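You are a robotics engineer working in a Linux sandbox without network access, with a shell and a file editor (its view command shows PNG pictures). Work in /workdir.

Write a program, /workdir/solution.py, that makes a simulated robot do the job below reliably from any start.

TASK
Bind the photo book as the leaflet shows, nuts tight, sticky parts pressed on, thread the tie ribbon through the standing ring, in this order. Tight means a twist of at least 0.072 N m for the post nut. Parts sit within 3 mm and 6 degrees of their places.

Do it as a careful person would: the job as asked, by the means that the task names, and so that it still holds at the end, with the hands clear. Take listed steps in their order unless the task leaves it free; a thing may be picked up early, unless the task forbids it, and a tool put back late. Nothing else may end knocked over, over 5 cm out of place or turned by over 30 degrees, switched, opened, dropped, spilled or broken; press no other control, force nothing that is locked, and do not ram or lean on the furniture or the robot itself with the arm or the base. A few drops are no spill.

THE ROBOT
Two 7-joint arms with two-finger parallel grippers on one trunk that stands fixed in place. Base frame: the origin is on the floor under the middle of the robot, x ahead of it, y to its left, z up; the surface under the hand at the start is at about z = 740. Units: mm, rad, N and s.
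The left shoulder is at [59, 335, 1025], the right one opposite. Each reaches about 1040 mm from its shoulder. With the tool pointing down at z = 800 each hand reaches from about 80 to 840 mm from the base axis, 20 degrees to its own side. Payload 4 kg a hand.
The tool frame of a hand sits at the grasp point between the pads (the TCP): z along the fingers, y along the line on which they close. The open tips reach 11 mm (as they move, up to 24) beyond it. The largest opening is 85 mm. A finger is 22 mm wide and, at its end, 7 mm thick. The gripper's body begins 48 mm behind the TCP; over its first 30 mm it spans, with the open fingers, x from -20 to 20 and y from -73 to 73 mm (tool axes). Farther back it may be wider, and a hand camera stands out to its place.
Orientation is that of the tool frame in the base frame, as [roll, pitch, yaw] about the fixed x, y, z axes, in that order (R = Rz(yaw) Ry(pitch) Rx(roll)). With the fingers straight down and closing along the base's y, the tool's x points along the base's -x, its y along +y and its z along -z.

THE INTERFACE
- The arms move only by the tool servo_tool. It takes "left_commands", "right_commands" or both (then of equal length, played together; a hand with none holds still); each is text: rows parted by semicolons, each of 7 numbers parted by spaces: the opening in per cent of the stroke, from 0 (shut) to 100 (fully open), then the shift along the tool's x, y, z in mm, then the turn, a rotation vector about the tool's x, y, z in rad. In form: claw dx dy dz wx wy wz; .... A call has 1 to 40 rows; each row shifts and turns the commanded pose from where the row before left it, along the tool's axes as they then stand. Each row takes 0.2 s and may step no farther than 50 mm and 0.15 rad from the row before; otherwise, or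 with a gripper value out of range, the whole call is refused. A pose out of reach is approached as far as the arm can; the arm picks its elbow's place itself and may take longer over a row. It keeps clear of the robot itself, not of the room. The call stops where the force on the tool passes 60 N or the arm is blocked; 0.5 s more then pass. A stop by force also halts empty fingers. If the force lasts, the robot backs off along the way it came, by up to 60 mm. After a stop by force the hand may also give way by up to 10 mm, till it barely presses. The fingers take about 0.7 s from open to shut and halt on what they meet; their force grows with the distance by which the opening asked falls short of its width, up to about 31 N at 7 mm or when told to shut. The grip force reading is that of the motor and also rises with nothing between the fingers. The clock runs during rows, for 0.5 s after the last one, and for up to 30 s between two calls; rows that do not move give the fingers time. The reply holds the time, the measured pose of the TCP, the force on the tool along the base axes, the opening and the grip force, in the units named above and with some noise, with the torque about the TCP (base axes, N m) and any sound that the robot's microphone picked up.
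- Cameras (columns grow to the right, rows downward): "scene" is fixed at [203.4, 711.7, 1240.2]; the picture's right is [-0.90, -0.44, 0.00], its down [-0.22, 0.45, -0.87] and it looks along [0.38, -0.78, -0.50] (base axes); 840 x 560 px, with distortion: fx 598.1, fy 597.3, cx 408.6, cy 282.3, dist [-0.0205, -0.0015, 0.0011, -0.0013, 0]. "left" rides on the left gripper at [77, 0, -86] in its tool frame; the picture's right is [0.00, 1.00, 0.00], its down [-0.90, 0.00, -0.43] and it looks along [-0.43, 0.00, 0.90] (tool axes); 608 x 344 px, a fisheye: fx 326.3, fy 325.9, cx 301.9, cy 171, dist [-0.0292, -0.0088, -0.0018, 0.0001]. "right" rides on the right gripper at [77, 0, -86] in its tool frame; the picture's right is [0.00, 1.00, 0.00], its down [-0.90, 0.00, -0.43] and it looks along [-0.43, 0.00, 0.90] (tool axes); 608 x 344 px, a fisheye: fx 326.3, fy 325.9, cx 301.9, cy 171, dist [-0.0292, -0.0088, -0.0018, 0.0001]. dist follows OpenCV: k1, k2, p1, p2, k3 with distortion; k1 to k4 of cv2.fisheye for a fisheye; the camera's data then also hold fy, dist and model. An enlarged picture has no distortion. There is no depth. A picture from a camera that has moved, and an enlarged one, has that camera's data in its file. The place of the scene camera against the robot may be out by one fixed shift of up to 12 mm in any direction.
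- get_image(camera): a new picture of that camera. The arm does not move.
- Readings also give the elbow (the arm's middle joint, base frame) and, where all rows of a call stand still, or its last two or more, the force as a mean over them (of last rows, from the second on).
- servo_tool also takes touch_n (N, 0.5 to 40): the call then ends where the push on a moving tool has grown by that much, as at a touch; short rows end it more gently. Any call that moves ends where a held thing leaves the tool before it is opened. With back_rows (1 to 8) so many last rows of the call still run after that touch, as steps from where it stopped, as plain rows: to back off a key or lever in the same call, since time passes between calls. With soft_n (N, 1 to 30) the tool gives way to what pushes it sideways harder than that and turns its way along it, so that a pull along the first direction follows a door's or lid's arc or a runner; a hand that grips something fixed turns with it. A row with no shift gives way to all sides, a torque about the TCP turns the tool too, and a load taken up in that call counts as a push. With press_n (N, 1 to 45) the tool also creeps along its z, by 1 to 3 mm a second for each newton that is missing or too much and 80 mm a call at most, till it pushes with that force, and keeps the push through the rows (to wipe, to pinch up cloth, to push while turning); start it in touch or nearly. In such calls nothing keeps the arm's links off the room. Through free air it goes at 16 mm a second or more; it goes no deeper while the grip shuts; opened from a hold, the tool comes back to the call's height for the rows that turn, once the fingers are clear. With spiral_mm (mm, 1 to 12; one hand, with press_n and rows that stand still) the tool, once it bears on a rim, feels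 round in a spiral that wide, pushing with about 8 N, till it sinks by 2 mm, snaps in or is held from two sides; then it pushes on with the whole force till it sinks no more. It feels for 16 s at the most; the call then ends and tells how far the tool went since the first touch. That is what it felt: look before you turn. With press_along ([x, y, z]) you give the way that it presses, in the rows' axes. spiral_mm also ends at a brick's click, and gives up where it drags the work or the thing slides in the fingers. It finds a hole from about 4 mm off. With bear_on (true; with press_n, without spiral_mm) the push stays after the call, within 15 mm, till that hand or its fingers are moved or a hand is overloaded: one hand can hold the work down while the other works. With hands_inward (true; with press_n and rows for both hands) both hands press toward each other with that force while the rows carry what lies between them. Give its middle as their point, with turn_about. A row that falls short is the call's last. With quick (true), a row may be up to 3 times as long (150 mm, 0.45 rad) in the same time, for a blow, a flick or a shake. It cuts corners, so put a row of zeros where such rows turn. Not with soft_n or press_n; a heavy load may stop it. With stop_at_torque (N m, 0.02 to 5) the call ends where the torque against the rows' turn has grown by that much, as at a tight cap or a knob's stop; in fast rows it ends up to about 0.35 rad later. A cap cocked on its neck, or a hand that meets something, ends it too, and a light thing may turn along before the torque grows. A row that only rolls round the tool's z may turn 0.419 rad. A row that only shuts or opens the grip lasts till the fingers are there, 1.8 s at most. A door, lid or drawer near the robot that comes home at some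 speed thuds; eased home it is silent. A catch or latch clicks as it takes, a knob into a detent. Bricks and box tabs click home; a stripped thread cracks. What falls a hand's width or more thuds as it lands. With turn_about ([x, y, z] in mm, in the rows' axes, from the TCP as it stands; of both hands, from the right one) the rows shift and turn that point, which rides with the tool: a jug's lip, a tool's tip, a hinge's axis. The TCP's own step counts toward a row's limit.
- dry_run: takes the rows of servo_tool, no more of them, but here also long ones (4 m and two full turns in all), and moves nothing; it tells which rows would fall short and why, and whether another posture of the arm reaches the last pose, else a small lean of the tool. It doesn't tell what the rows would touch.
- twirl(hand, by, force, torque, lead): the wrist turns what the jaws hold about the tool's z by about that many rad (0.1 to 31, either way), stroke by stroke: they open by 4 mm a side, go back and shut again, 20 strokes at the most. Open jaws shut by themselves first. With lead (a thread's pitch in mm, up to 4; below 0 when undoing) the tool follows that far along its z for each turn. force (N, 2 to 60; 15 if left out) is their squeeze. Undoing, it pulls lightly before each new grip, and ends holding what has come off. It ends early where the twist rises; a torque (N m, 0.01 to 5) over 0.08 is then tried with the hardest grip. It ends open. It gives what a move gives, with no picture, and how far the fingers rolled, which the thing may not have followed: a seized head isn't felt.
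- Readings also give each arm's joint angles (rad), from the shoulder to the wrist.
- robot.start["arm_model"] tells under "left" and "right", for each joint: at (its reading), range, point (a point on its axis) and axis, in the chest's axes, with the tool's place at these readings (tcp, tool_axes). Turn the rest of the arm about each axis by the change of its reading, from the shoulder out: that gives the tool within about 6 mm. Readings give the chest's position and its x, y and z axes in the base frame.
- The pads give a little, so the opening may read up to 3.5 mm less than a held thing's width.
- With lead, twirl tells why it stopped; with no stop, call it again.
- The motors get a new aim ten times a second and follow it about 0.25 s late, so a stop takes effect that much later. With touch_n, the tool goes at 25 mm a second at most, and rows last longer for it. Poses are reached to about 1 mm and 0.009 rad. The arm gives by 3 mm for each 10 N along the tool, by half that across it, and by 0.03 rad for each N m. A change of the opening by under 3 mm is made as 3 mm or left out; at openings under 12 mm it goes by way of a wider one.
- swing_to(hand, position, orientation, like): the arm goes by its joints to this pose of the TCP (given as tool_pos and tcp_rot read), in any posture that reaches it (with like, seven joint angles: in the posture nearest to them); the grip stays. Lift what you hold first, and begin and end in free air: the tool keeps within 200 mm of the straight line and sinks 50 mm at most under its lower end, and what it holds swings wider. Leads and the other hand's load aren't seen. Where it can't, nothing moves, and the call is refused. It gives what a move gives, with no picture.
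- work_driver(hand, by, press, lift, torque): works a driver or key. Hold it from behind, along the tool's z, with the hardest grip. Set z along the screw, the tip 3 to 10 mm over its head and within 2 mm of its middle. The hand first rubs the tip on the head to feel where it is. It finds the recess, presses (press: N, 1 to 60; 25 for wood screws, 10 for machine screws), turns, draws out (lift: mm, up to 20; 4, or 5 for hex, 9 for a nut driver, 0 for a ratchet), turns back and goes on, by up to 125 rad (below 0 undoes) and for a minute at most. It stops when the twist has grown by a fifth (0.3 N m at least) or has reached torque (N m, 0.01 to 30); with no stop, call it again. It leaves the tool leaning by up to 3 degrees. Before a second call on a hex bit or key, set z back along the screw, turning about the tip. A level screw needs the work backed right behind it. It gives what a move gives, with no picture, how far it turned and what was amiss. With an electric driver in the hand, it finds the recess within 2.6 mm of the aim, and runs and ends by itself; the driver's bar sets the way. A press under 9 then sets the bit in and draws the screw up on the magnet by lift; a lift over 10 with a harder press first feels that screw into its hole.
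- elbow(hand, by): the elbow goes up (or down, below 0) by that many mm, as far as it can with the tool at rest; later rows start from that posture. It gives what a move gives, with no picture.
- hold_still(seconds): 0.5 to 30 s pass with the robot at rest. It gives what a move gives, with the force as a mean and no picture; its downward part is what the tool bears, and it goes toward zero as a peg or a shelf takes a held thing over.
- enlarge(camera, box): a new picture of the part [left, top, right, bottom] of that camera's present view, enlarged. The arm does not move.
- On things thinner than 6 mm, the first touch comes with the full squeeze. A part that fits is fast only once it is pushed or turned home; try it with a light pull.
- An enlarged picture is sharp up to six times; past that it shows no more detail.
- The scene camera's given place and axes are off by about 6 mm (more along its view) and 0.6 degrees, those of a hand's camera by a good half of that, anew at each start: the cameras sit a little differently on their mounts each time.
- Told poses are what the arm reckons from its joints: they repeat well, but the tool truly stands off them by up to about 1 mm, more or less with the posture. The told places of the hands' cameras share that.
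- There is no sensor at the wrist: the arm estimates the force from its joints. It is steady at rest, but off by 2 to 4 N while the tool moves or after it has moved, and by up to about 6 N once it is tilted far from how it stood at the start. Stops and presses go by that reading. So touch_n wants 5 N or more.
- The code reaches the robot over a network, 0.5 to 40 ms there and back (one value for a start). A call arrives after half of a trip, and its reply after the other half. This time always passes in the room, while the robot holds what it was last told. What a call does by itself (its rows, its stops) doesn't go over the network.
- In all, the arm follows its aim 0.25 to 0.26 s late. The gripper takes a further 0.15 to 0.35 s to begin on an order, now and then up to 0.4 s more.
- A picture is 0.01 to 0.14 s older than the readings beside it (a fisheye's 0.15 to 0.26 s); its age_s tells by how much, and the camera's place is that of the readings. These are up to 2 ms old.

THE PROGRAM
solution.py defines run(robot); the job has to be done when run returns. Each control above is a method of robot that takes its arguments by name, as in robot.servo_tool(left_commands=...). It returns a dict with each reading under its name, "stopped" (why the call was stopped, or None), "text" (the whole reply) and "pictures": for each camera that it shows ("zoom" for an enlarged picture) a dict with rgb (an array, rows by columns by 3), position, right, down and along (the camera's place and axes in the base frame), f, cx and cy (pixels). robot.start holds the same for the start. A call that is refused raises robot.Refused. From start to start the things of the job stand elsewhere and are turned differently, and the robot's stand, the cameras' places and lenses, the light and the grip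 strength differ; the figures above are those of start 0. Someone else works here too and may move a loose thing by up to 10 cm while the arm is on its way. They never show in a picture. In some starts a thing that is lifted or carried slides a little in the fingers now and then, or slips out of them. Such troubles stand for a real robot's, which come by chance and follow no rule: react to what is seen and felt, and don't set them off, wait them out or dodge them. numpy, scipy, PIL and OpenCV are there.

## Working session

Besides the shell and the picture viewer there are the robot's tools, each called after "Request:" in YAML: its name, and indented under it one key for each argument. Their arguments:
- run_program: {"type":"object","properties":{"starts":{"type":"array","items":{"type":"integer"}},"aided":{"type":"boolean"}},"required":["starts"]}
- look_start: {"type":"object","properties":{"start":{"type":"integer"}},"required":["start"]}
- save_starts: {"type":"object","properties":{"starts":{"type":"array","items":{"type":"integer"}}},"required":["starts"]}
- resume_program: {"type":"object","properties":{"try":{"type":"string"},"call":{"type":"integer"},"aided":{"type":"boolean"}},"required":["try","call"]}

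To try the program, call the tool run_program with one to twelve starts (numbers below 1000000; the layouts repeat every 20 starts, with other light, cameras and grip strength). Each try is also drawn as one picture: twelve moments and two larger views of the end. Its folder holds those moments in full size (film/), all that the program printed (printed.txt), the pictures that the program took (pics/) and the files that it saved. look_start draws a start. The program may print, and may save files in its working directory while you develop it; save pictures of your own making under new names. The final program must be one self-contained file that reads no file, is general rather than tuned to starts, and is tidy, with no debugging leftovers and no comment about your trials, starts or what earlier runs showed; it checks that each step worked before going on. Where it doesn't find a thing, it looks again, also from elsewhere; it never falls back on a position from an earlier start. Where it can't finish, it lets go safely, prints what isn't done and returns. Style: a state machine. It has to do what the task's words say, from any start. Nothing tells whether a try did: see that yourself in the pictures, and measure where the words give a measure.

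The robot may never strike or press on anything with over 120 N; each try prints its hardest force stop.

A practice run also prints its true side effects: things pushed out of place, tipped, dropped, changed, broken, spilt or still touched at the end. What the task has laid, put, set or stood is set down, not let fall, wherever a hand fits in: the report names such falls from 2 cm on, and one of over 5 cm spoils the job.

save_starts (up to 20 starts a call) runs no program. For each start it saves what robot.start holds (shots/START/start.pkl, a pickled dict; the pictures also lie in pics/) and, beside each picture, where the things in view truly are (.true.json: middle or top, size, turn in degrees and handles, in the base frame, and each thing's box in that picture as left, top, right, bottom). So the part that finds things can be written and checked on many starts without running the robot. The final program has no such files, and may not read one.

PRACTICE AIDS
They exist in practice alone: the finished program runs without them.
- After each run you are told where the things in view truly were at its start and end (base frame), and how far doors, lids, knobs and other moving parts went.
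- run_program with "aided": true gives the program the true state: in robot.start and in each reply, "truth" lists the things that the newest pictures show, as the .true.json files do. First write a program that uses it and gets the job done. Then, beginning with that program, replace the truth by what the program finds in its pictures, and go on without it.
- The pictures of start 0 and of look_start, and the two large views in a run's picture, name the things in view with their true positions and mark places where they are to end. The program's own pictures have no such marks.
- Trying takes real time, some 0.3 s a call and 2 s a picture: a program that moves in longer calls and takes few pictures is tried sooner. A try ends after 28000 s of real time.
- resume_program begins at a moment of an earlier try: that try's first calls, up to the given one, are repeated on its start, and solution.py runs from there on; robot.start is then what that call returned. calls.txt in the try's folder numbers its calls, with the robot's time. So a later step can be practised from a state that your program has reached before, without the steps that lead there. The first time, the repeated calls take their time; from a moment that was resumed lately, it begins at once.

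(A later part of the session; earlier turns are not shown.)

```bash
cd /workdir; cat src/d_*.py src/e_*.py
```

```text
# ---------------------------------------------------------------- the parts

# A part's origin is the middle of its underside. Its x runs along the book from the posts to the
# tags. The jig's origin is that of the back cover lying in it.

BOARD = 746.0
RACK = 754.0
JIG_HEIGHT = 790.0
JIG_FLOOR = -38.0
JIG_BASE = shift(0, -40, JIG_FLOOR)
POSTS = np.array([(-44, 19, 0), (-44, -19, 0)], float)
POST_TOP = 38.0
HOOP_HEIGHT = 12.0
NUT_HEIGHT = 11.0

GREY = Tint((-0.05, 0.05), (-0.04, 0.04), 0.3)
WOOD = Tint((0.05, 0.7), (-0.46, -0.11))
BRASS = Tint((-0.1, 0.8), (-9.0, -0.21), yellow=0.19)
PINK = Tint((-0.14, 0.5), (0.045, 0.24), 0.45)
PALE = Tint((-0.2, 0.55), (0.025, 0.3), 0.6)
CREAM = Tint((-0.18, 0.09), (-0.13, 0.12), 0.55)
RED = Tint((0.55, 9.0), (-0.1, 0.5))
GREEN = Tint((-0.6, -0.12), (-0.4, -0.1), 0.3)
BLUE = Tint((-0.5, -0.08), (0.1, 0.6))
YELLOW = Tint((-0.3, 0.16), (-9.0, -0.33))
PURPLE = Tint((-0.04, 0.5), (0.24, 9.0))
ORANGE = Tint((0.12, 0.7), (-0.5, -0.2))
TEAL = Tint((-9.0, -0.35), (-0.2, 0.2))


def holes_at(x, z):
    return np.concatenate([circle((x, y, z), HOLE_RADIUS, inward=True) for y in POSTS[:, 1]])


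def page_edges():
    """The outline of a page; beside the photo it must not be taken for the photo's own."""
    edges = np.r_[rectangle(108, 58, 2, 2), holes_at(-44, 2)]
    edges[edges[:, 0] > -32, 10] = 1.0
    return edges


def heart_corners():
    lobe = [(7.5 + 7.5 * math.cos(a), 5.5 + 7.5 * math.sin(a)) for a in np.radians(np.arange(-45, 166, 15))]
    return [(0, -13)] + lobe + [(-x, y) for x, y in reversed(lobe)]


def post_edges(posts, lowest):
    """The edges of posts from a height up, as seen from an eye."""
    heights = np.arange(max(lowest, POST_TOP - 16), POST_TOP - 1.4, 1.0)
    tips = [circle(post + POST_TOP * UP, 1.5, room=1.3) for post in posts]
    return lambda eye: np.concatenate(tips + [cylinder_sides(eye, post, 2.5, heights) for post in posts])


JIG_EDGES = rectangle(190, 210, JIG_FLOOR - 1, 11, 4, (0, -40))
TAG_EDGES = np.r_[polygon([(35, 11), (26, 20), (-35, 20), (-35, -20), (26, -20), (35, -11)], 1.5, 1.5),
                  circle((24, 0, 1.8), 7, inward=True)]
GREEN_TAG_EDGES = np.r_[TAG_EDGES[TAG_EDGES[:, 0] > 9], rectangle(39.4, 36, 1.5, 0, middle=(-13.3, 0))]
GREEN_TAG_HEAD = np.r_[polygon([(35, 11), (26, 20), (7, 20), (7, -20), (26, -20), (35, -11)], 1.5, 1.5),
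                       circle((24, 0, 1.8), 7, inward=True)]
COVER_EDGES = rectangle(108, 58, 3, 3)
NUT_EDGES = np.r_[circle((0, 0, NUT_HEIGHT), 2.8, inward=True), circle((0, 0, NUT_HEIGHT), 6.7, room=1.2)]
HOOP = around(24)[:, [0, 2, 1]] * 8 + HOOP_HEIGHT * UP
HOOP_SPOKES = unit(HOOP - HOOP_HEIGHT * UP)
HOOP_EDGES = np.concatenate([edge_rows(HOOP + out * HOOP_SPOKES + (0, side, 0), unit(out * HOOP_SPOKES + (0, side, 0)), UP)
                             for out in (-1, 1) for side in (-1.2, 1.2)])

COVER_BODY = lattice((-54, 54), (-29, 29), (2, 3))
RING_BODY = lattice((-10.8, 10.8), (-10.8, 10.8), (0.1, 2.9))
NUT_BODY = np.concatenate([around(20) * radius + z * UP for radius, z in ((5.8, 0), (7.6, 3.6), (7.6, 10.3), (6.7, 11))])


class Hold(NamedTuple):
    """Where on a part the finger tips meet, the jaws' yaw there, and the width between them."""

    point: tuple
    width: float
    yaw: float = 0.0


@dataclasses.dataclass(frozen=True, eq=False)
class Part:
    """What a part looks like and how it is taken.

    spot yields rough poses from any view, and measure gives an exact one from three views, or None.
    The first hold is the one that the part is put in place by. A part with a body has been tipped
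    out, and may lie any way up.
    """

    name: str
    tint: Tint
    spot: Callable
    measure: Callable
    radius: float
    thickness: float
    holds: list
    squeeze: float = 5.0
    edges: np.ndarray = None
    outline: np.ndarray = None
    body: np.ndarray = None
    holes: float = 0.0
    pattern: float = 4.0

    def middle(self, pose):
        return apply(pose, (0, 0, self.thickness / 2))


def spot_jig(view):
    """Where a wide view shows a wooden plate of the size of the jig's base, or None."""
    for patch in patches(view, solid(view, WOOD, 4, 8), JIG_HEIGHT + JIG_FLOOR, 25000, 46000):
        middle, sides, angle = cv2.minAreaRect(patch[:, :2].astype(np.float32))
        if abs(min(sides) - 190) < 14 and abs(max(sides) - 210) < 14:
            yaw = math.radians(angle + (90 if sides[0] > sides[1] else 0))
            return level(*middle, JIG_HEIGHT + JIG_FLOOR, wrap(yaw + math.pi / 2, math.pi) - math.pi / 2) @ inverse(JIG_BASE)
    return None


def shows_sheet(part, view, pose):
    """Whether a sheet's own colour shows between its holes."""
    return view.share(part.tint, apply(pose, lattice(part.holes + span(6, 2), span(10, 2), part.thickness))) > 0.55


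def spot_sheets(part, view, z):
    holes = find_holes(view, level(*view.middle[:2], z + part.thickness), view.radius)
    for a, b in hole_pairs(holes, 3.5):
        across = holes[b] - holes[a]
        middle = view.eye + ((holes[a] + holes[b]) / 2 - view.eye) * HOLE_SPACING / np.linalg.norm(across)
        yaw = wrap(math.atan2(across[1], across[0]), math.pi) - math.pi / 2
        poses = np.array([level(*middle, way) @ shift(-part.holes, 0, -part.thickness) for way in (yaw, yaw + math.pi)])
        pose = clearest([view], part.edges, poses, 1.5) if part.holes else poses[0]
        if shows_sheet(part, view, pose):
            yield pose


def spot_shapes(part, view, z):
    mask = solid(view, part.tint, part.pattern, 4)
    outline = (part.edges if part.outline is None else part.outline)[::2]
    size, middle = np.ptp(outline[:, :2], axis=0), shift(*outline[:, :2].mean(0), 0)
    outline, slack = np.c_[apply(inverse(middle), outline[:, :3]), outline[:, 3:]], span(size.max() / 4, size.max() / 32)
    for patch in patches(view, mask, z + part.thickness, 0.3 * size.prod(), 1.6 * size.prod()):
        poses = variations(level(*patch.mean(0)[:2], z), x=slack, y=slack, yaw=span(math.pi, 0.12))
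        pose, score = best_cover(view, mask, outline, poses, 2.5)
        if score > 0.3:
            poses = variations(pose, x=span(6, 1), y=span(5, 1), yaw=np.r_[span(0.12, 0.03), math.pi + span(0.12, 0.03)])
            yield clearest([view], part.edges[::2], poses @ inverse(middle), 1.0)


def spot_brass(part, view, z):
    for patch in patches(view, solid(view, BRASS, 4, 4.5), z, 90, 900):
        extent = 2 * cv2.minEnclosingCircle(patch[:, :2].astype(np.float32))[1]
        if part is NUT or extent > 20:
            yield level(*patch.mean(0) - part.thickness / 2 * UP)


def nearest_spot(part, view, guess):
    return min(part.spot(part, view, guess[2, 3]), key=lambda pose: gap(place(pose), place(guess)), default=None)


def on_rack(pose):
    return abs(pose[2, 3] - RACK) < 2 and tilt(pose) < 0.05


def measure_flat(part, views, guess):
    spots = [(view, nearest_spot(part, view, guess)) for view in views]
    spots = [(view, pose) for view, pose in spots if pose is not None and gap(place(pose), place(guess)) < 22]
    if not spots:
        return None
    middle = crossing([(view, apply(pose, (0, 0, part.thickness))) for view, pose in spots])
    poses = np.concatenate([variations(level(*middle, heading(pose)), x=span(2, 2), y=span(2, 2), z=span(3, 3),
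                                       roll=span(0.72, 0.12), pitch=span(0.4, 0.1)) for _, pose in spots])
    pose = clearest(views, part.edges[::3], poses @ shift(0, 0, -part.thickness), 1.5)
    pose, share = fit_edges(views, part.edges, pose, ANY_WAY, (4, 3, 2, 1, 1))
    return pose if share > 0.55 else None


def blob_middle(views, tint, near, within):
    """The point at which the views' rays through the nearest blob of a tint meet."""
    sights = []
    for view in views:
        blobs = [patch.mean(0) for patch in patches(view, solid(view, tint, 4, 4.5), near[2], 70)]
        blob = min(blobs, key=lambda middle: gap(middle, near), default=None)
        if blob is not None and gap(blob, near) < within:
            sights.append((view, blob))
    return crossing(sights) if len(sights) > 1 else None


def measure_cover(part, views, guess):
    guess = nearest_spot(part, views[0], guess)
    if guess is None:
        return None
    pose, _ = fit_body(views, part.tint, part.body, variations(guess, z=span(10, 5), roll=span(0.2, 0.2), pitch=span(0.2, 0.2)), 3)
    pose, share = fit_edges(views, part.edges, pose, ANY_WAY, (3, 2, 1, 1))
    posts = lattice(POSTS[0, 0], POSTS[:, 1], np.arange(8, 36, 2))
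    ways = [pose, pose @ turn(0, 0, math.pi)]
    shown = [np.mean([view.share(BRASS, apply(way, posts)) for view in views]) for way in ways]
    return ways[np.argmax(shown)] if share > 0.5 and max(shown) > 0.4 else None


def tumbled(middle, height, spins):
    """Poses in which a thing may lie with its middle, at a height above its foot, near a point."""
    slants = [(0, 0)] + [(yaw, slant) for yaw in span(math.pi, math.pi / 6)[1:] for slant in (0.4, 0.8, 1.2, 1.6)]
    return [level(*middle + offset, yaw) @ turn(slant, 0, 0) @ level(0, 0, -height, spin)
            for yaw, slant in slants for spin in spins for offset in (np.zeros(3), *(2.5 * around(4)))]


def upright_nut(views, guess):
    """The pose of a nut that stands on its collar near a pose, going by its top face, or None."""
    pose = clearest(views, NUT_EDGES, variations(levelled(guess), x=span(2, 0.5), y=span(2, 0.5), z=span(6, 1)))
    pose, share = fit_edges(views, NUT_EDGES, pose, leeway(2, 2, 2, 0, 0, 0), (1.2, 1, 1))
    return pose if share > 0.6 else None


def measure_nut(part, views, guess):
    middle = blob_middle(views, BRASS, part.middle(guess), 20)
    if middle is None:
        return None
    pose, share = fit_body(views, BRASS, part.body, tumbled(middle, 6.5, [0]))
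    standing = upright_nut(views, level(*middle - 6.5 * UP)) if share < 0.8 or abs(pose[2, 2]) > 0.95 else None
    return standing if standing is not None else pose if share > 0.6 else None


def measure_ring(part, views, guess):
    middle = blob_middle(views, BRASS, place(guess), 20)
    if middle is None:
        return None
    pose, share = fit_body(views, BRASS, part.body, tumbled(middle, 1.5, span(0.6, 0.3)), 12)
    ways = [pose @ shift(0, 0, 1.5) @ turn(flip, 0, 0) @ level(0, 0, -1.5, spin)
            for flip in (0, math.pi) for spin in (0, math.pi / 2)]
    ways = np.array([way for way in ways if apply(way, HOOP)[:, 2].min() > TABLE - 2] or ways)
    return clearest(views, HOOP_EDGES, ways, 1.0) if share > 0.5 else None


def confirm(part, view, pose):
    """The pose of a measured part as one more view shows it, or None if it is no longer there."""
    if part.tint is BRASS:
        misses = outline_misses(view, distance_outside(view, BRASS), part.body, pose[None])
        return pose if np.mean(abs(misses) < 1.2) > 0.3 else None
    pose, share = fit_edges([view], part.edges, pose, LYING, (3, 2, 1, 1))
    return pose if share > 0.45 else None


def measure_posts(view, book, posts, lowest):
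    """The pose of the book, going by what shows of its posts above a height, or None."""
    edges = post_edges(posts, lowest)
    pose = clearest([view], edges, variations(book, x=span(4, 0.4), y=span(4, 0.4)))
    pose, share = fit_edges([view], edges, pose, leeway(3, 3, 0, 0, 0, len(posts) - 1), (1.2, 1.2, 1.2))
    return pose if share > 0.35 else None


def holds_across(width, z, *places):
    return [Hold((x, 0, z), width) for x in places]


def page(name, tint):
    return Part(f"{name} page", tint, spot_sheets, measure_flat, 70, 2, holds_across(58, -2.5, -40, -15, 15, 42),
                edges=page_edges(), holes=-44)


QUARTER = math.pi / 2
PAGES = [page("blue", BLUE), page("yellow", YELLOW), page("purple", PURPLE), page("orange", ORANGE), page("teal", TEAL)]
SPACER = Part("spacer", CREAM, spot_sheets, measure_flat, 45, 3,
              holds_across(58, -2, 0) + [Hold((0, y, -2), 20, QUARTER) for y in (0, 22, -22)],
              edges=np.r_[rectangle(20, 58, 3, 3), holes_at(0, 3)])
FRONT_COVER = Part("front cover", PINK, spot_sheets, measure_flat, 70, 3, holds_across(58, -2, -40, -15, 15, 42),
                   edges=np.r_[COVER_EDGES, holes_at(-44, 3)], holes=-44)
BACK_COVER = Part("back cover", PINK, spot_shapes, measure_cover, 70, 3, holds_across(42.5, 16, -44), 8,
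                  COVER_EDGES, body=COVER_BODY)
GREEN_TAG = Part("green tag", GREEN, spot_shapes, measure_flat, 55, 1.5, holds_across(40, -2.5, 28, 0, -26), 4,
                 GREEN_TAG_EDGES, GREEN_TAG_HEAD)
WHITE_TAG = Part("white tag", PALE, spot_shapes, measure_flat, 55, 1.5, holds_across(40, -2.5, 23, 0, -26), 4,
                 TAG_EDGES, pattern=14)
HEART = Part("heart", RED, spot_shapes, measure_flat, 30, 4, [Hold((0, 0, 0.8), 26), Hold((0, 5, 0.8), 30, QUARTER)], 4,
             polygon(heart_corners(), 4, 4, 1))
RING = Part("standing ring", BRASS, spot_brass, measure_ring, 30, 3, holds_across(2.1, 4, 0), body=RING_BODY)
NUT = Part("nut", BRASS, spot_brass, measure_nut, 22, NUT_HEIGHT, holds_across(15, 2, 0), edges=NUT_EDGES, body=NUT_BODY)

# ---------------------------------------------------------------- handling the parts

HOVER = 35.0
SLANT = math.atan2(0.90, 0.43)
LEANS = np.radians([0, 8, -8, 14, -14, 20, -20, 25, -25])
STEEPEST_LEAN = math.radians(65)
HOOP_WIDTH = 18.0
SWING_SAG = 55.0


class Sighting(NamedTuple):
    """A part, its measured pose, and the views that show it."""

    part: Part
    pose: np.ndarray
    views: list


class Grip(NamedTuple):
    """The tool's pose in a part's frame, the width that the jaws meet there, and the room they leave.

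    A grip with a drawback is used only where that spares as much hindrance.
    """

    pose: np.ndarray
    width: float
    play: float = 14.0
    drawback: float = 0.0


def upending_grip(pose, height, closing, width, side=1):
    """A grip from above on a tilted thing, from which a lean about the closing line stands it up."""
    down = -unit(UP - closing * (UP @ closing))
    toward_top = np.cross(closing, down)
    slant = toward_top @ pose[:3, 2]
    way = np.sign(slant) if abs(slant) > 0.25 else side
    tips = apply(pose, (0, 0, height)) + 7 * slant * toward_top + (4 + 2 * abs(slant)) * down
    tool = pose_of(np.c_[way * toward_top, way * closing, down], tips) @ shift(0, 0, -tip_reach(width))
    return Grip(inverse(pose) @ tool, width, 10)


def upending_grips(part, pose):
    """The ways to take a nut or the ring, however it lies."""
    width = part.holds[0].width
    if part is RING:
        ways = [(pose[:3, 1], width)] if abs(pose[2, 1]) < 0.45 else []
        ways += [(pose[:3, 0], HOOP_WIDTH)] if abs(pose[2, 0]) < 0.45 else []
        return [upending_grip(pose, HOOP_HEIGHT, closing, across, side)
                for closing, across in ways or [(pose[:3, 1], width)] for side in (1, -1)]
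    if abs(pose[2, 2]) < 0.97:
        return [upending_grip(pose, NUT_HEIGHT / 2, unit(np.cross(UP, pose[:3, 2])), width)]
    grips = [upending_grip(pose, NUT_HEIGHT / 2, closing, width) for closing in around(24)]
    return [Grip(grip.pose @ shift(aside, 0, -higher), width, grip.play, 0.04 * abs(aside) + 0.1 * higher)
            for grip in grips for aside in (0, 5, -5) for higher in (0, 4)]


def hindrances(sighting, grips, missed):
    """For each grip, how much stands in the way of the fingers; below 1 means next to nothing."""
    if len(sighting.views) < 2:
        return np.zeros(len(grips))
    part, pose, views = sighting
    points = brinks(views, place(pose), part.radius + 20, np.arange(pose[2, 3] - 12, pose[2, 3] + 50))
    points = points[apply(inverse(pose), points)[:, 2] > 1.2] if tilt(pose) < 0.6 else points
    scores = []
    for grip in grips:
        tips = pose @ grip.pose @ shift(0, 0, tip_reach(grip.width))
        x, y, z = apply(inverse(tips), points).T
        outer = (grip.width + grip.play) / 2 + 7.5 + 0.55 * np.maximum(-z - 12, 0)
        beside = np.maximum(abs(x) - 11, abs(y) - outer)[(z < -1) & (abs(y) > grip.width / 2 + 2.5)]
        sides = grip.width / 2 + np.array([4, 8, 12])
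        soles = apply(tips, lattice(span(9, 3), np.r_[-sides, sides]))
        covered = min(1 - view.share(WOOD, soles) - view.share(GREY, soles) for view in views)
        tried = sum(gap(place(tool), place(tips)) < 10 and abs(tool[:3, 1] @ tips[:3, 1]) > 0.88 for tool in missed)
        scores.append((np.sum(beside < 0) + 0.05 * np.sum(beside < 5)) / 25 + 2 * covered + 3 * tried + grip.drawback)
    return np.array(scores)


class Hand(Arm):
    """An arm that measures parts from close by, takes them and puts them down."""

    def __init__(self, link, side):
        super().__init__(link, side)
        self.part = self.hold = self.source = self.overview = None
        self.held_width, self.missed = 0.0, []

    def look_round(self, point, radius):
        """Views of a point from three sides."""
        return [self.watch(point, radius, max(225, 2.8 * radius), self.sign * yaw, SLANT) for yaw in np.radians([220, 10, 115])]

    def look_down(self, point, radius, distance=200):
        return self.watch(point, radius, distance, self.sign * math.pi / 2)

    def inspect(self, part, guess, thorough=False):
        """Measures a part that seems to lie at a pose; None if it is not there."""
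        if part.body is None:
            view = self.look_down(part.middle(guess), part.radius)
            guess = nearest_spot(part, view, guess)
            if guess is None:
                return None
            pose, share = fit_edges([view], part.edges, guess, LYING_AT_ANY_HEIGHT, (4, 2, 1, 1))
            if share > 0.87 and on_rack(pose) and not thorough:
                return Sighting(part, pose, [view])
        views = self.look_round(part.middle(guess), part.radius + 25)
        pose = part.measure(part, views, guess)
        return None if pose is None else Sighting(part, pose, views)

    def suits(self, *poses):
        return all(self.chain.reach(pose) <= EASY_REACH + 5 and self.can_work(pose) for pose in poses)

    def level_grip(self, sighting, hold, goal, yaws):
        """A grip that takes a part to a goal, leaning no more than the reach asks for, or None."""
        x, y, z = hold.point
        for lean, yaw in itertools.product(LEANS, yaws):
            lowest = z if on_rack(sighting.pose) else 11 * abs(math.sin(lean)) - 1
            grip = pinch((x, y, max(z, lowest)), hold.yaw + yaw, hold.width, lean)
            if self.suits(sighting.pose @ grip, goal @ grip):
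                return Grip(grip, hold.width)
        return None

    def shallow_grip(self, sighting, hold, goal, yaws):
        """A grip for a part that leaves the finger tips no room to lean in, or None."""
        for yaw in yaws:
            tool = self.eased(goal @ pinch(hold.point, hold.yaw + yaw, hold.width), place(goal))
            grip = inverse(goal) @ raised(tool, 8 * math.sin(math.pi - tilt(tool)))
            if self.can_work(sighting.pose @ grip) and self.can_work(tool):
                return Grip(grip, hold.width)
        return None

    def take(self, sighting, grip):
        """Closes the jaws on a part, if it still lies where it was seen, and lifts it."""
        part, pose, _ = sighting
        self.opening = grip.width + grip.play
        self.travel(pose @ grip.pose @ shift(0, 0, -HOVER))
        self.wait()
        pose = confirm(part, self.look(part.middle(pose), part.radius + 5), pose)
        if pose is None:
            raise Trouble(f"the {part.name} has moved")
        target = pose @ grip.pose
        self.missed.append(target)
        if not self.go(target @ shift(0, 0, 6 - HOVER), target, pace=3, touch_n=7):
            if np.linalg.norm(place(self.pose) - place(target)) > 2:
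                raise Trouble(f"the fingers meet something beside the {part.name}")
            self.go(self.pose @ shift(0, 0, -0.5))
        self.jaws(grip.width - part.squeeze)
        if not -min(3, 0.5 * grip.width) < self.width - grip.width < 1.8:
            raise Trouble(f"the jaws have not closed on the {part.name}")
        self.part, self.hold, self.source, self.held_width = part, inverse(self.pose) @ pose, self.pose, self.width
        self.missed.clear()
        self.move(raised(self.pose, HOVER), pace=8)
        self.check_hold()

    def holds(self):
        return self.part is not None and abs(self.width - self.held_width) < min(1.5, 0.5 * self.held_width)

    def check_hold(self):
        if not self.holds():
            raise Trouble(f"the {self.part.name} has slipped from the fingers")

    def aim_for(self, goal):
        """The tool pose that brings the held part to a pose."""
        return goal @ inverse(self.hold)

    def carry(self, target):
        """Takes the held part to a tool pose, no higher than it has to go."""
        height = max(self.pose[2, 3], target[2, 3])
        if np.linalg.norm(rotation_between(self.pose, target)) < 0.6:
            self.move(self.overhead(self.pose, height), self.overhead(target, height), target)
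        else:
            self.travel(target, height + SWING_SAG)
        self.wait()
        self.check_hold()

    def regauge(self, view=None):
        """Measures how the part sits between the fingers now."""
        part, guess = self.part, self.pose @ self.hold
        view = view or self.look(apply(guess, (0, 0, part.thickness)), part.radius)
        pose, share = fit_edges([view], part.edges, guess, BETWEEN_PADS, (4, 2, 1, 1))
        if share < 0.45:
            raise Trouble(f"the {part.name} has shifted in the fingers")
        self.hold = inverse(self.pose) @ pose

    def approach(self, target, heights):
        """Comes down over a pose in steps, each of which improves the aim."""
        for height in heights:
            self.move(raised(target, height), pace=10)

    def lower(self, target, force=6):
        """Goes down slowly, and tells whether it got there without touching anything."""
        return self.go(target, pace=1, touch_n=force)

    def release(self, by=10):
        self.jaws(max(self.width + by, 16))
        self.part = None
        self.move(raised(self.pose, HOVER + 10), pace=10)

    def set_down(self, target):
        """Lowers the held part until it bears, near a tool pose, and lets go."""
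        self.carry(raised(target, 20))
        self.move(raised(target, 5), pace=5)
        self.lower(raised(target, -4), 5)
        self.release()

    def stand_up(self, spot):
        """Sets the held nut or ring down on its foot."""
        targets = [self.aim_for(spot @ turn(0, 0, yaw)) for yaw in span(math.pi, math.pi / 6)[1:]]
        for target in sorted(targets, key=lambda pose: (0.2 * pose[:3, 0] + pose[:3, 2]) @ spot[:3, 0]):
            excess = np.linalg.norm(lean_of(target)) - STEEPEST_LEAN
            if excess > 0:
                target = raised(swung(target, self.part.middle(spot), excess * unit(lean_of(target))), 3)
            if self.suits(target):
                return self.set_down(target)
        raise Trouble(f"the {self.side} arm cannot stand the {self.part.name} up")

    def push(self, force):
        """Comes down on what lies just below, and presses on it without dragging it along."""
        self.wait(3)
        idle = self.reading("force")[2]
        if self.lower(raised(self.pose, -14), 5):
            raise Trouble("there is nothing to press on")
        spot = place(self.pose)
        inward = unit((self.chain.shoulder - spot) * (1, 1, 0))
        for _ in range(14):
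            step = (spot - place(self.pose)) * (0.7, 0.7, 0) + 0.4 * inward - 1.5 * UP
            stopped = self.play([[*(self.pose[:3, :3].T @ step), 0, 0, 0]] + [[0] * 6] * 2)["stopped"]
            pressed = self.reading("force")[2] - idle >= force
            if pressed or stopped:
                break
        self.wait(10)
        self.forget_aim()
        if not pressed:
            raise Trouble("the press has not built up")

    def press(self, point, yaw, force=22):
        """Presses on a point with the shut finger tips."""
        target = self.eased(pinch(point, yaw, 0), point, 0.3)
        self.opening = 0
        self.travel(raised(target, HOVER))
        self.approach(target, (8, 6, 4.5))
        self.push(force)
        self.go(raised(self.pose, HOVER + 10), pace=5)

    def let_go(self):
        """Puts back what the hand holds, opens it and takes it up out of the way."""
        if self.holds():
            self.go(raised(self.pose, HOVER), pace=8)
            self.set_down(self.source)
        else:
            self.part = None
            self.jaws(min(self.width, self.opening) + 8)
            self.go(raised(self.pose, HOVER), pace=8)
```

```bash
cd /workdir; cat src/f_*.py
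```

```text
# ---------------------------------------------------------------- the job

SHEETS = [sheet for leaf in PAGES for sheet in (leaf, SPACER)] + [FRONT_COVER]
FLOORS = np.cumsum([BACK_COVER.thickness] + [sheet.thickness for sheet in SHEETS])
STACK_TOP = FLOORS[-1]
THREAD_PITCH = 0.8
NUT_TORQUE = 0.1
ATTEMPTS = 5
BOTH_WAYS = (0, math.pi)

GREEN_TAG_SEAT = shift(45.5, 0, -1.35)
HEART_SEAT = shift(-11, 0, 3)
WHITE_TAG_SEAT = shift(45, 0, 3)
RING_SEAT = shift(34, 0, 4.5)

COVER_SPOT = shift(-35, -110, JIG_FLOOR)
RING_SPOT = shift(42, -103, JIG_FLOOR)
NUT_SPOTS = [shift(80, -128, JIG_FLOOR), shift(80, -82, JIG_FLOOR)]


class State(enum.Enum):
    FIND_JIG = "finding the jig"
    CALIBRATE = "measuring the cameras"
    PARK_COVER = "laying out the back cover"
    PARK_RING = "laying out the standing ring"
    PARK_NUT = "laying out the nuts"
    GREEN_TAG = "laying the green tag in the jig"
    BACK_COVER = "laying the back cover in the jig"
    PRESS_COVER = "pressing the back cover on the green tag"
    SHEET = "stacking the pages, the spacers and the front cover"
    SQUARE = "squaring the stack"
    SET_NUT = "setting the nuts on the posts"
    TIGHTEN_NUT = "tightening the nuts"
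    HEART = "sticking on the heart"
    WHITE_TAG = "sticking on the white tag"
    RING = "sticking on the standing ring"
    RIBBON = "threading the ribbon"
    DONE = "done"
    GIVEN_UP = "given up"


def offset(goal, pose):
    """How far a pose is off its goal: sideways, in height, in heading and in tilt (degrees)."""
    miss = inverse(goal) @ pose
    return np.array([gap(place(miss), (0, 0)), abs(miss[2, 3]), *np.degrees([abs(heading(miss)), tilt(miss)])])


class Job:
    """The steps of the leaflet. Each state's method checks its work and returns the next state."""

    def __init__(self, robot):
        link = Link(robot)
        self.left, self.right = self.hands = Hand(link, "left"), Hand(link, "right")
        self.active = None
        self.jig = self.cover = self.front = self.ring = self.home = None
        self.nuts = [None] * len(POSTS)
        self.books, self.left_at, self.emptied, self.faults = {}, {}, [], []
        self.laid = self.tight = self.failures = 0
        self.nut_height = POST_TOP

    # ------------------------------------------------------------ finding and taking

    def rest(self, hand):
        y = hand.sign * 335 if self.jig is None else self.jig[1, 3] + hand.sign * 380
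        hand.travel(level(390, y, 940, hand.sign * QUARTER) @ FINGERS_DOWN)

    def use(self, hand):
        """Hands the table over to one arm."""
        if self.active is not hand:
            self.rest(self.left if hand is self.right else self.right)
            self.active = hand
        return hand

    def nearer_hand(self, point):
        return min(self.hands, key=lambda hand: gap(hand.chain.shoulder, point))

    def board(self, hand):
        """The middle of the board on a hand's side of the jig."""
        return apply(self.jig, (-244 * hand.sign, -83, 756.5 - JIG_HEIGHT))

    def is_loose(self, part, pose):
        """Whether a thing at a pose is not the other kit's, not the ribbon and not one that is known."""
        x, y, _ = local = apply(inverse(self.jig), place(pose))
        if part.tint is BRASS:
            known = [place(thing) for thing in (*self.nuts, self.ring) if thing is not None] + list(apply(self.jig, POSTS))
            return not (y > 70 and (x > 250 or abs(x) < 60)) and all(gap(spot, place(pose)) > 13 for spot in known)
        return not (y > 70 and x > 250) and (part is not SPACER or gap(local, POSTS.mean(0)) > 6)

    def spots(self, part, view):
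        """Where a wide view shows a part, on the boards and the table or on the book."""
        top = JIG_HEIGHT + FLOORS[min(self.laid, len(SHEETS))]

        def over_book(pose):
            return (abs(apply(inverse(self.jig), view.on_plane(view.project(place(pose)), top))[:2]) < (80, 45)).all()

        found = [pose for pose in part.spot(part, view, RACK - 2) if not over_book(pose)]
        if self.failures and view.shows(place(self.jig)):
            found += [pose for pose in part.spot(part, view, top) if over_book(pose)]
        return sorted((pose for pose in found if self.is_loose(part, pose)), key=lambda pose: gap(place(pose), place(self.jig)))

    def guesses(self, hand, part):
        """Where a part may be: where it was left or seen before, and then what ever wider looking about shows."""
        if part in self.left_at:
            yield self.left_at.pop(part)
        if hand.overview is not None and part.body is None and not self.failures:
            yield from [pose for pose in self.spots(part, hand.overview)
                        if all(gap(place(pose), spot) > 15 for spot in self.emptied)][:1]
        for out, ahead, yaw in ((25, 0, 90), (-150, 20, 90), (0, 25, 0), (100, -50, 135), (100, 60, 45),
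                                (-230, 0, 45), (-100, -130, 90), (-100, 130, 135)):
            try:
                view = hand.watch(self.board(hand) + (ahead, hand.sign * out, 0), 210, 370, hand.sign * math.radians(yaw))
            except OutOfSight:
                continue
            hand.overview = view if out == 25 else hand.overview
            yield from self.spots(part, view)[:3]

    def find(self, hand, part):
        self.use(hand)
        refuted = []
        for guess in self.guesses(hand, part):
            if sum(gap(place(guess), spot) < 10 for spot in refuted) > 1:
                continue
            try:
                sighting = hand.inspect(part, guess, self.failures > 0)
            except OutOfSight:
                sighting = None
            if sighting is not None:
                return sighting
            refuted.append(place(guess))
        raise Trouble(f"the {part.name} is not to be seen")

    def pick_up(self, hand, part, goal, yaws, known=None):
        """Takes a flat part by its first hold. If that is barred, the part is first put back by another."""
        make_grip = hand.shallow_grip if part is HEART else hand.level_grip
        for _ in range(3):
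            sighting = self.find(hand, part) if known is None else Sighting(part, known, [])
            if len(sighting.views) == 1:
                self.home = sighting.pose
                self.emptied.append(place(self.home))
            home = self.jig @ COVER_SPOT if self.home is None else self.home
            usual = make_grip(sighting, part.holds[0], goal, yaws)
            others = [make_grip(sighting, hold, home, BOTH_WAYS) for hold in part.holds[1:] if len(sighting.views) > 1]
            grips = [usual] * (usual is not None) + [grip._replace(drawback=0.8) for grip in others if grip is not None]
            if not grips:
                raise Trouble(f"the {part.name} lies out of reach")
            grip = grips[hindrances(sighting, grips, hand.missed).argmin()]
            self.left_at[part] = sighting.pose
            hand.take(sighting, grip)
            if grip is usual:
                return
            hand.set_down(hand.aim_for(home))
            self.left_at[part] = home
        raise Trouble(f"the {part.name} cannot be taken as it has to be")

    def stands_at(self, pose, spot):
        return pose is not None and tilt(pose) < 0.2 and np.linalg.norm(place(pose) - place(self.jig @ spot)) < 9

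    def upend(self, part, spot, needed_now):
        """Takes a nut or the ring as it lies, stands it on the jig's base, and returns its pose.

        One that stands wedged in on the bare board stays there until it is needed.
        """
        hand = self.right
        sighting = self.find(hand, part)
        if self.stands_at(sighting.pose, spot):
            return levelled(sighting.pose)
        grips = upending_grips(part, sighting.pose)
        scores = hindrances(sighting, grips, hand.missed)
        if not needed_now and sighting.pose[2, 3] < BOARD + 2 and tilt(sighting.pose) < 0.2 and scores.min() > 1:
            return sighting.pose
        scores += [0.05 * (sighting.pose @ grip.pose)[:3, 0] @ self.jig[:3, 0] for grip in grips]
        grip = next((grips[k] for k in scores.argsort() if hand.suits(sighting.pose @ grips[k].pose)), None)
        if grip is None:
            raise Trouble(f"the {part.name} lies out of reach")
        self.left_at[part] = sighting.pose
        hand.take(sighting, grip)
        hand.stand_up(self.jig @ spot)
        self.left_at[part] = self.jig @ spot
        sighting = hand.inspect(part, self.jig @ spot)
        if sighting is None or not self.stands_at(sighting.pose, spot):
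            raise Trouble(f"the {part.name} does not stand")
        return levelled(sighting.pose)

    # ------------------------------------------------------------ laying and checking

    def measure_jig(self, hand):
        view = hand.look_down(place(self.jig @ JIG_BASE), 150, 300)
        pose, share = fit_edges([view], JIG_EDGES, self.jig, LYING_AT_ANY_HEIGHT, (12, 6, 3, 1.5, 1.5))
        if share < 0.4:
            raise Trouble("the jig does not show clearly")
        self.jig = level(*place(pose)[:2], JIG_HEIGHT, heading(pose))

    def measure_laid(self, hand, part, goal):
        """The pose of a flat part that should lie at a goal, or None if it does not show there."""
        view = hand.look_down(apply(goal, (0, 0, part.thickness)), part.radius + 5)
        guess = clearest([view], part.edges, variations(goal, x=span(4, 1), y=span(4, 1), yaw=span(0.1, 0.025)), 0.7)
        pose, share = fit_edges([view], part.edges, guess, leeway(3, 3, 2, 2, 2, 3), (2, 1, 1, 1))
        return pose if share > 0.5 and (part.spot is not spot_sheets or shows_sheet(part, view, pose)) else None

    def in_place(self, hand, part, goal, limits):
        """The pose of a flat part if it lies at a goal within limits, or else None."""
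        pose = self.measure_laid(self.use(hand), part, goal)
        if pose is not None and (offset(goal, pose) > limits).any():
            self.left_at[part] = pose
            return None
        return pose

    def lay(self, hand, part, goal, limits, put):
        """Has a flat part put at a goal, unless a try before has left it there, and returns its pose."""
        pose = self.in_place(hand, part, goal, limits) if self.failures else None
        if pose is None:
            put(self.use(hand), part, goal)
            pose = self.in_place(hand, part, goal, limits)
        if pose is None:
            raise Trouble(f"the {part.name} does not lie in its place")
        return pose

    def book(self, hand):
        """The back cover's pose as one hand measures it."""
        if hand.side not in self.books:
            cover = self.measure_laid(self.use(hand), BACK_COVER, self.jig)
            if cover is None:
                raise Trouble("the back cover does not show in the jig")
            self.books[hand.side] = levelled(cover)
        return self.books[hand.side]

    def onto_posts(self, hand, seat, posts, floor, depth):
        """Lowers the held part over posts; tells how far it went down on them."""
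        for _ in range(3):
            hand.carry(hand.aim_for(self.book(hand) @ shift(28, 0, POST_TOP + 6) @ seat))
            view = hand.look(apply(self.book(hand), posts.mean(0) + (14, 0, POST_TOP + 3)), 48)
            hand.regauge(view)
            book = measure_posts(view, self.book(hand), posts, floor + 1)
            if book is None:
                raise Trouble("the posts do not show")
            target = hand.aim_for(raised(book, POST_TOP) @ seat)
            hand.approach(target, (6, 4.5, 3, 1.5))
            hand.lower(raised(target, -depth), 5)
            hand.check_hold()
            sunk = target[2, 3] - hand.pose[2, 3]
            if sunk > 2:
                self.books[hand.side] = book
                return sunk
            hand.move(raised(target, 6), pace=5)
        raise Trouble(f"the {hand.part.name} does not go onto the posts")

    def put_aside(self, hand, part, goal):
        self.pick_up(hand, part, goal, BOTH_WAYS)
        hand.set_down(hand.aim_for(goal))

    def put_in_recess(self, hand, part, goal):
        self.pick_up(hand, part, goal, BOTH_WAYS)
        hand.carry(hand.aim_for(raised(goal, 16)))
        hand.regauge()
        target = hand.aim_for(goal)
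        hand.approach(target, (14, 10, 7, 4))
        hand.lower(raised(target, 0.2))
        hand.go(*(hand.aim_for(goal @ shift(0, way, 0)) for way in (0.8, 0.8, -0.8, -0.8, 0)), pace=1)
        hand.release(6)

    def put_between_guides(self, hand, part, goal):
        self.pick_up(hand, part, goal, BOTH_WAYS[::-1], None if self.failures else self.cover)
        hand.carry(hand.aim_for(raised(goal, 20)))
        hand.regauge()
        target = hand.aim_for(goal)
        hand.approach(target, (18, 16, 14, 12))
        if not hand.lower(raised(target, 2.5), 8) and hand.pose[2, 3] > target[2, 3] + 4:
            raise Trouble("the back cover does not go between the guides")
        hand.release(12)

    def put_on_posts(self, hand, part, goal):
        floor, seat = FLOORS[self.laid], shift(POSTS[0, 0] - part.holes, 0, 0)
        self.pick_up(hand, part, raised(goal, POST_TOP + 6 - floor), BOTH_WAYS[::-1] if part.holes else BOTH_WAYS)
        self.onto_posts(hand, seat, POSTS, floor, 5)
        lowest = 12 + 12 * math.sin(math.pi - tilt(hand.pose))
        hand.go(hand.aim_for(raised(self.book(hand), max(floor + 3, lowest)) @ seat), pace=3, touch_n=8)
        hand.release(8)

    def put_on_cover(self, hand, part, goal):
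        self.pick_up(hand, part, goal, BOTH_WAYS)
        hand.carry(hand.eased(hand.aim_for(raised(goal, 16)), place(goal)))
        hand.regauge()
        target = hand.eased(hand.aim_for(goal), place(goal))
        hand.approach(target, (10, 7, 5, 3))
        hand.check_hold()
        hand.lower(raised(target, 0.5), 5)
        hand.release(6)

    def stick_on(self, part, seat, glue):
        """Lays a flat sticky part on the front cover and presses on it above its glue."""
        hand, goal = self.right, self.front_cover() @ seat
        pose = self.lay(hand, part, goal, (2.2, 2, 4.5, 5), self.put_on_cover)
        hand.press(apply(pose, (*glue, part.thickness)), heading(goal))
        if self.in_place(hand, part, goal, (3, 2, 6, 5)) is None:
            self.faults.append(f"the {part.name} has shifted under the press")

    def front_cover(self):
        """The front cover's pose as the right hand measures it."""
        if self.front is None:
            hand = self.use(self.right)
            pose = self.in_place(hand, FRONT_COVER, raised(self.book(hand), FLOORS[-2]), (5, 2.5, 5, 3))
            if pose is None:
                raise Trouble("the front cover does not show on the book")
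            self.front = levelled(pose)
        return self.front

    def nut_on_post(self, hand, post):
        """Whether a nut shows on a post; its height there is noted."""
        guess = raised(post, STACK_TOP + 2)
        pose = upright_nut(hand.look_round(NUT.middle(guess), NUT.radius + 10), guess)
        if pose is not None:
            self.nut_height, self.nuts[self.tight] = pose[2, 3] - post[2, 3], pose
        return pose is not None

    # ------------------------------------------------------------ the states

    def find_jig(self):
        hand = self.use(self.left)
        for x, y, yaw in ((540, 10, 90), (480, -20, 45), (620, -20, 0), (540, 90, 0), (540, -90, 60)):
            view = hand.watch(np.array([x, y, JIG_HEIGHT + JIG_FLOOR]), 260, 450, math.radians(yaw))
            hand.grey = table_grey([view])
            self.jig = spot_jig(view)
            if self.jig is not None:
                self.right.wall = self.jig[1, 3] - 600
                return State.CALIBRATE
        raise Trouble("the jig is not to be seen")

    def calibrate(self):
        for hand in self.hands:
            self.use(hand)
            middle = self.board(hand)
            views = [hand.watch(middle, 170, distance, hand.sign * math.radians(yaw + 15 * self.failures), math.radians(slope))
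                     for yaw, slope, distance in ((0, 65, 330), (45, 80, 260), (90, 65, 260), (90, 90, 330), (135, 70, 260), (180, 80, 260))]
            hand.grey = table_grey(views)
            calibrate(hand, views, middle)
        self.measure_jig(self.right)
        return State.PARK_COVER

    def park_cover(self):
        self.cover = self.lay(self.right, BACK_COVER, self.jig @ COVER_SPOT, (6, 3, 8, 5), self.put_aside)
        return State.PARK_RING

    def park_ring(self):
        self.ring = self.upend(RING, RING_SPOT, False)
        return State.PARK_NUT

    def park_nut(self):
        slot = sum(nut is not None for nut in self.nuts)
        self.nuts[slot] = self.upend(NUT, NUT_SPOTS[slot], False)
        return State.PARK_NUT if slot + 1 < len(POSTS) else State.GREEN_TAG

    def green_tag(self):
        self.measure_jig(self.use(self.right))
        self.right.overview = None
        self.lay(self.right, GREEN_TAG, self.jig @ GREEN_TAG_SEAT, (2.3, 2, 3.5, 3), self.put_in_recess)
        return State.BACK_COVER

    def back_cover(self):
        self.measure_jig(self.use(self.right))
        self.left_at.setdefault(BACK_COVER, self.cover)
        self.lay(self.right, BACK_COVER, self.jig, (1.8, 2.5, 2, 2), self.put_between_guides)
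        return State.PRESS_COVER

    def press_cover(self):
        hand = self.use(self.right)
        hand.press(apply(self.jig, (30, 0, BACK_COVER.thickness)), heading(self.jig), 25)
        self.book(self.right)
        self.book(self.left)
        return State.SHEET

    def sheet(self):
        part = SHEETS[self.laid]
        hand = self.right if part is SPACER else self.left
        goal = self.book(hand) @ shift(POSTS[0, 0] - part.holes, 0, FLOORS[self.laid])
        self.lay(hand, part, goal, (2.5, 2.5, 4.5, 4), self.put_on_posts)
        self.laid += 1
        return State.SHEET if self.laid < len(SHEETS) else State.SQUARE

    def square(self):
        hand = self.use(self.nearer_hand(place(self.jig)))
        book = self.book(hand)
        grips = (book @ pinch((24, 0, 11), yaw, 58, lean) for lean in LEANS for yaw in BOTH_WAYS[::-hand.sign])
        target = next((grip for grip in grips if hand.suits(grip)), None)
        if target is None:
            raise Trouble("the stack is out of reach")
        hand.opening = 74
        hand.travel(raised(target, HOVER))
        hand.approach(target, (HOVER - 2, HOVER - 4, HOVER - 6))
        if not hand.go(target, pace=3, touch_n=9):
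            raise Trouble("the fingers do not pass the stack")
        hand.jaws(54)
        hand.release(14)
        if self.in_place(hand, FRONT_COVER, raised(book, FLOORS[-2]), (2, 2.5, 2.5, 3)) is None:
            raise Trouble("the stack is not square")
        return State.SET_NUT if self.tight < len(POSTS) else State.HEART

    def set_nut(self):
        slot = self.tight
        hand = self.nearer_hand(apply(self.jig, POSTS[slot]))
        if self.failures and self.nut_on_post(self.use(hand), self.book(hand) @ shift(*POSTS[slot])):
            return State.TIGHTEN_NUT
        pose, self.nuts[slot] = self.nuts[slot], None
        if not self.stands_at(pose, NUT_SPOTS[slot]):
            if pose is not None:
                self.left_at[NUT] = pose
            pose = self.upend(NUT, NUT_SPOTS[slot], True)
        self.left_at[NUT] = level(*place(pose), heading(self.jig))
        hold = NUT.holds[0]
        grip = Grip(pinch(hold.point, math.pi if hand is self.left else 0, hold.width), hold.width, 10)
        self.use(hand).take(Sighting(NUT, self.left_at[NUT], []), grip)
        self.nut_height = POST_TOP - self.onto_posts(hand, shift(*POSTS[slot]), POSTS[slot:], STACK_TOP, 6)
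        return State.TIGHTEN_NUT

    def tighten_nut(self):
        hand, width = self.active, NUT.holds[0].width
        post = levelled(self.book(hand) @ shift(*POSTS[self.tight]))
        hand.part = None
        for _ in range(9):
            if hand.width > width + 2:
                hand.opening = width + 8
                far = np.linalg.norm(place(hand.pose) - place(post)) > 75
                yaw = hand.sign * QUARTER if far else heading(hand.pose @ inverse(FINGERS_DOWN))
                target = pinch(apply(post, (0, 0, max(self.nut_height, STACK_TOP) + 2.5)), yaw, width)
                if far:
                    hand.travel(raised(target, HOVER))
                hand.go(target, pace=2, touch_n=9)
            reply = hand.link.call("twirl", hand=hand.side, by=7.5, lead=THREAD_PITCH, torque=NUT_TORQUE)
            hand.forget_aim()
            self.nut_height -= THREAD_PITCH * reply["fingers rolled"] / (2 * math.pi)
            tight = "torque asked for" in (reply["stopped"] or "")
            if tight:
                break
        hand.opening = width + 8
        hand.move(raised(hand.pose, HOVER), pace=8)
        if not self.nut_on_post(hand, post):
            if self.failures:
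                return State.SET_NUT
            raise Trouble("the nut does not show on its post")
        if not tight or self.nut_height > STACK_TOP + 1.5:
            raise Trouble("the nut is not tight")
        self.tight += 1
        return State.SET_NUT if self.tight < len(POSTS) else State.HEART

    def heart(self):
        self.stick_on(HEART, HEART_SEAT, (0, 2))
        return State.WHITE_TAG

    def white_tag(self):
        self.stick_on(WHITE_TAG, WHITE_TAG_SEAT, (-13, 0))
        return State.RING

    def ring_on(self):
        hand, goal = self.use(self.right), self.front_cover() @ RING_SEAT
        pose, self.ring = self.ring, None
        if not self.stands_at(pose, RING_SPOT):
            if pose is not None:
                self.left_at[RING] = pose
            pose = self.upend(RING, RING_SPOT, True)
        self.left_at[RING] = level(*place(pose), heading(goal) + wrap(heading(pose) - heading(goal), math.pi))
        sighting = Sighting(RING, self.left_at[RING], [])
        grip = hand.shallow_grip(sighting, RING.holds[0], goal, BOTH_WAYS)
        if grip is None:
            raise Trouble("the standing ring lies out of reach")
        hand.take(sighting, grip)
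        target = hand.eased(hand.aim_for(goal), place(goal))
        hand.carry(raised(target, 16))
        hand.look(place(hand.pose @ hand.hold), 30)
        hand.approach(target, (10, 7, 5, 3))
        hand.check_hold()
        hand.push(22)
        hand.release(14)
        sighting = hand.inspect(RING, goal)
        if sighting is None:
            raise Trouble("the standing ring does not show in its place")
        self.ring = level(*place(sighting.pose), heading(goal) + wrap(heading(sighting.pose) - heading(goal), math.pi))
        if (offset(goal, self.ring) > (3, 2, 6, 5)).any():
            self.faults.append("the standing ring has stuck beside its place")
        return State.RIBBON

    def ribbon(self):
        return State.DONE

    # ------------------------------------------------------------ the machine

    def step(self, state):
        """Works one state, and after a trouble tries it again a few times."""
        methods = {State.FIND_JIG: self.find_jig, State.CALIBRATE: self.calibrate, State.PARK_COVER: self.park_cover,
                   State.PARK_RING: self.park_ring, State.PARK_NUT: self.park_nut, State.GREEN_TAG: self.green_tag,
                   State.BACK_COVER: self.back_cover, State.PRESS_COVER: self.press_cover, State.SHEET: self.sheet,
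                   State.SQUARE: self.square, State.SET_NUT: self.set_nut, State.TIGHTEN_NUT: self.tighten_nut,
                   State.HEART: self.heart, State.WHITE_TAG: self.white_tag, State.RING: self.ring_on,
                   State.RIBBON: self.ribbon}
        try:
            following = methods[state]()
        except Trouble as trouble:
            print(f"While {state.value}: {trouble}.")
            self.failures += 1
            self.recover()
            return state if self.failures < ATTEMPTS else State.GIVEN_UP
        self.failures, self.home = 0, None
        self.left_at.clear()
        return following

    def recover(self):
        try:
            self.active.let_go()
        except Trouble as trouble:
            print(f"While letting go: {trouble}.")

    def finish(self):
        for hand in self.hands:
            try:
                hand.opening = FULL_OPENING
                self.rest(hand)
            except Trouble as trouble:
                print(f"While clearing the hands: {trouble}.")


def run(robot):
    job, state = Job(robot), State.FIND_JIG
    while state not in (State.DONE, State.GIVEN_UP):
        last, state = state, job.step(state)
    job.finish()
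    if state is State.GIVEN_UP:
        steps = list(State)
        job.faults += [step.value for step in steps[steps.index(last):steps.index(State.DONE)]]
    if job.faults:
        print("Not done as asked:", "; ".join(job.faults))
    else:
        print("The photo book is bound and the ribbon is threaded.")
```

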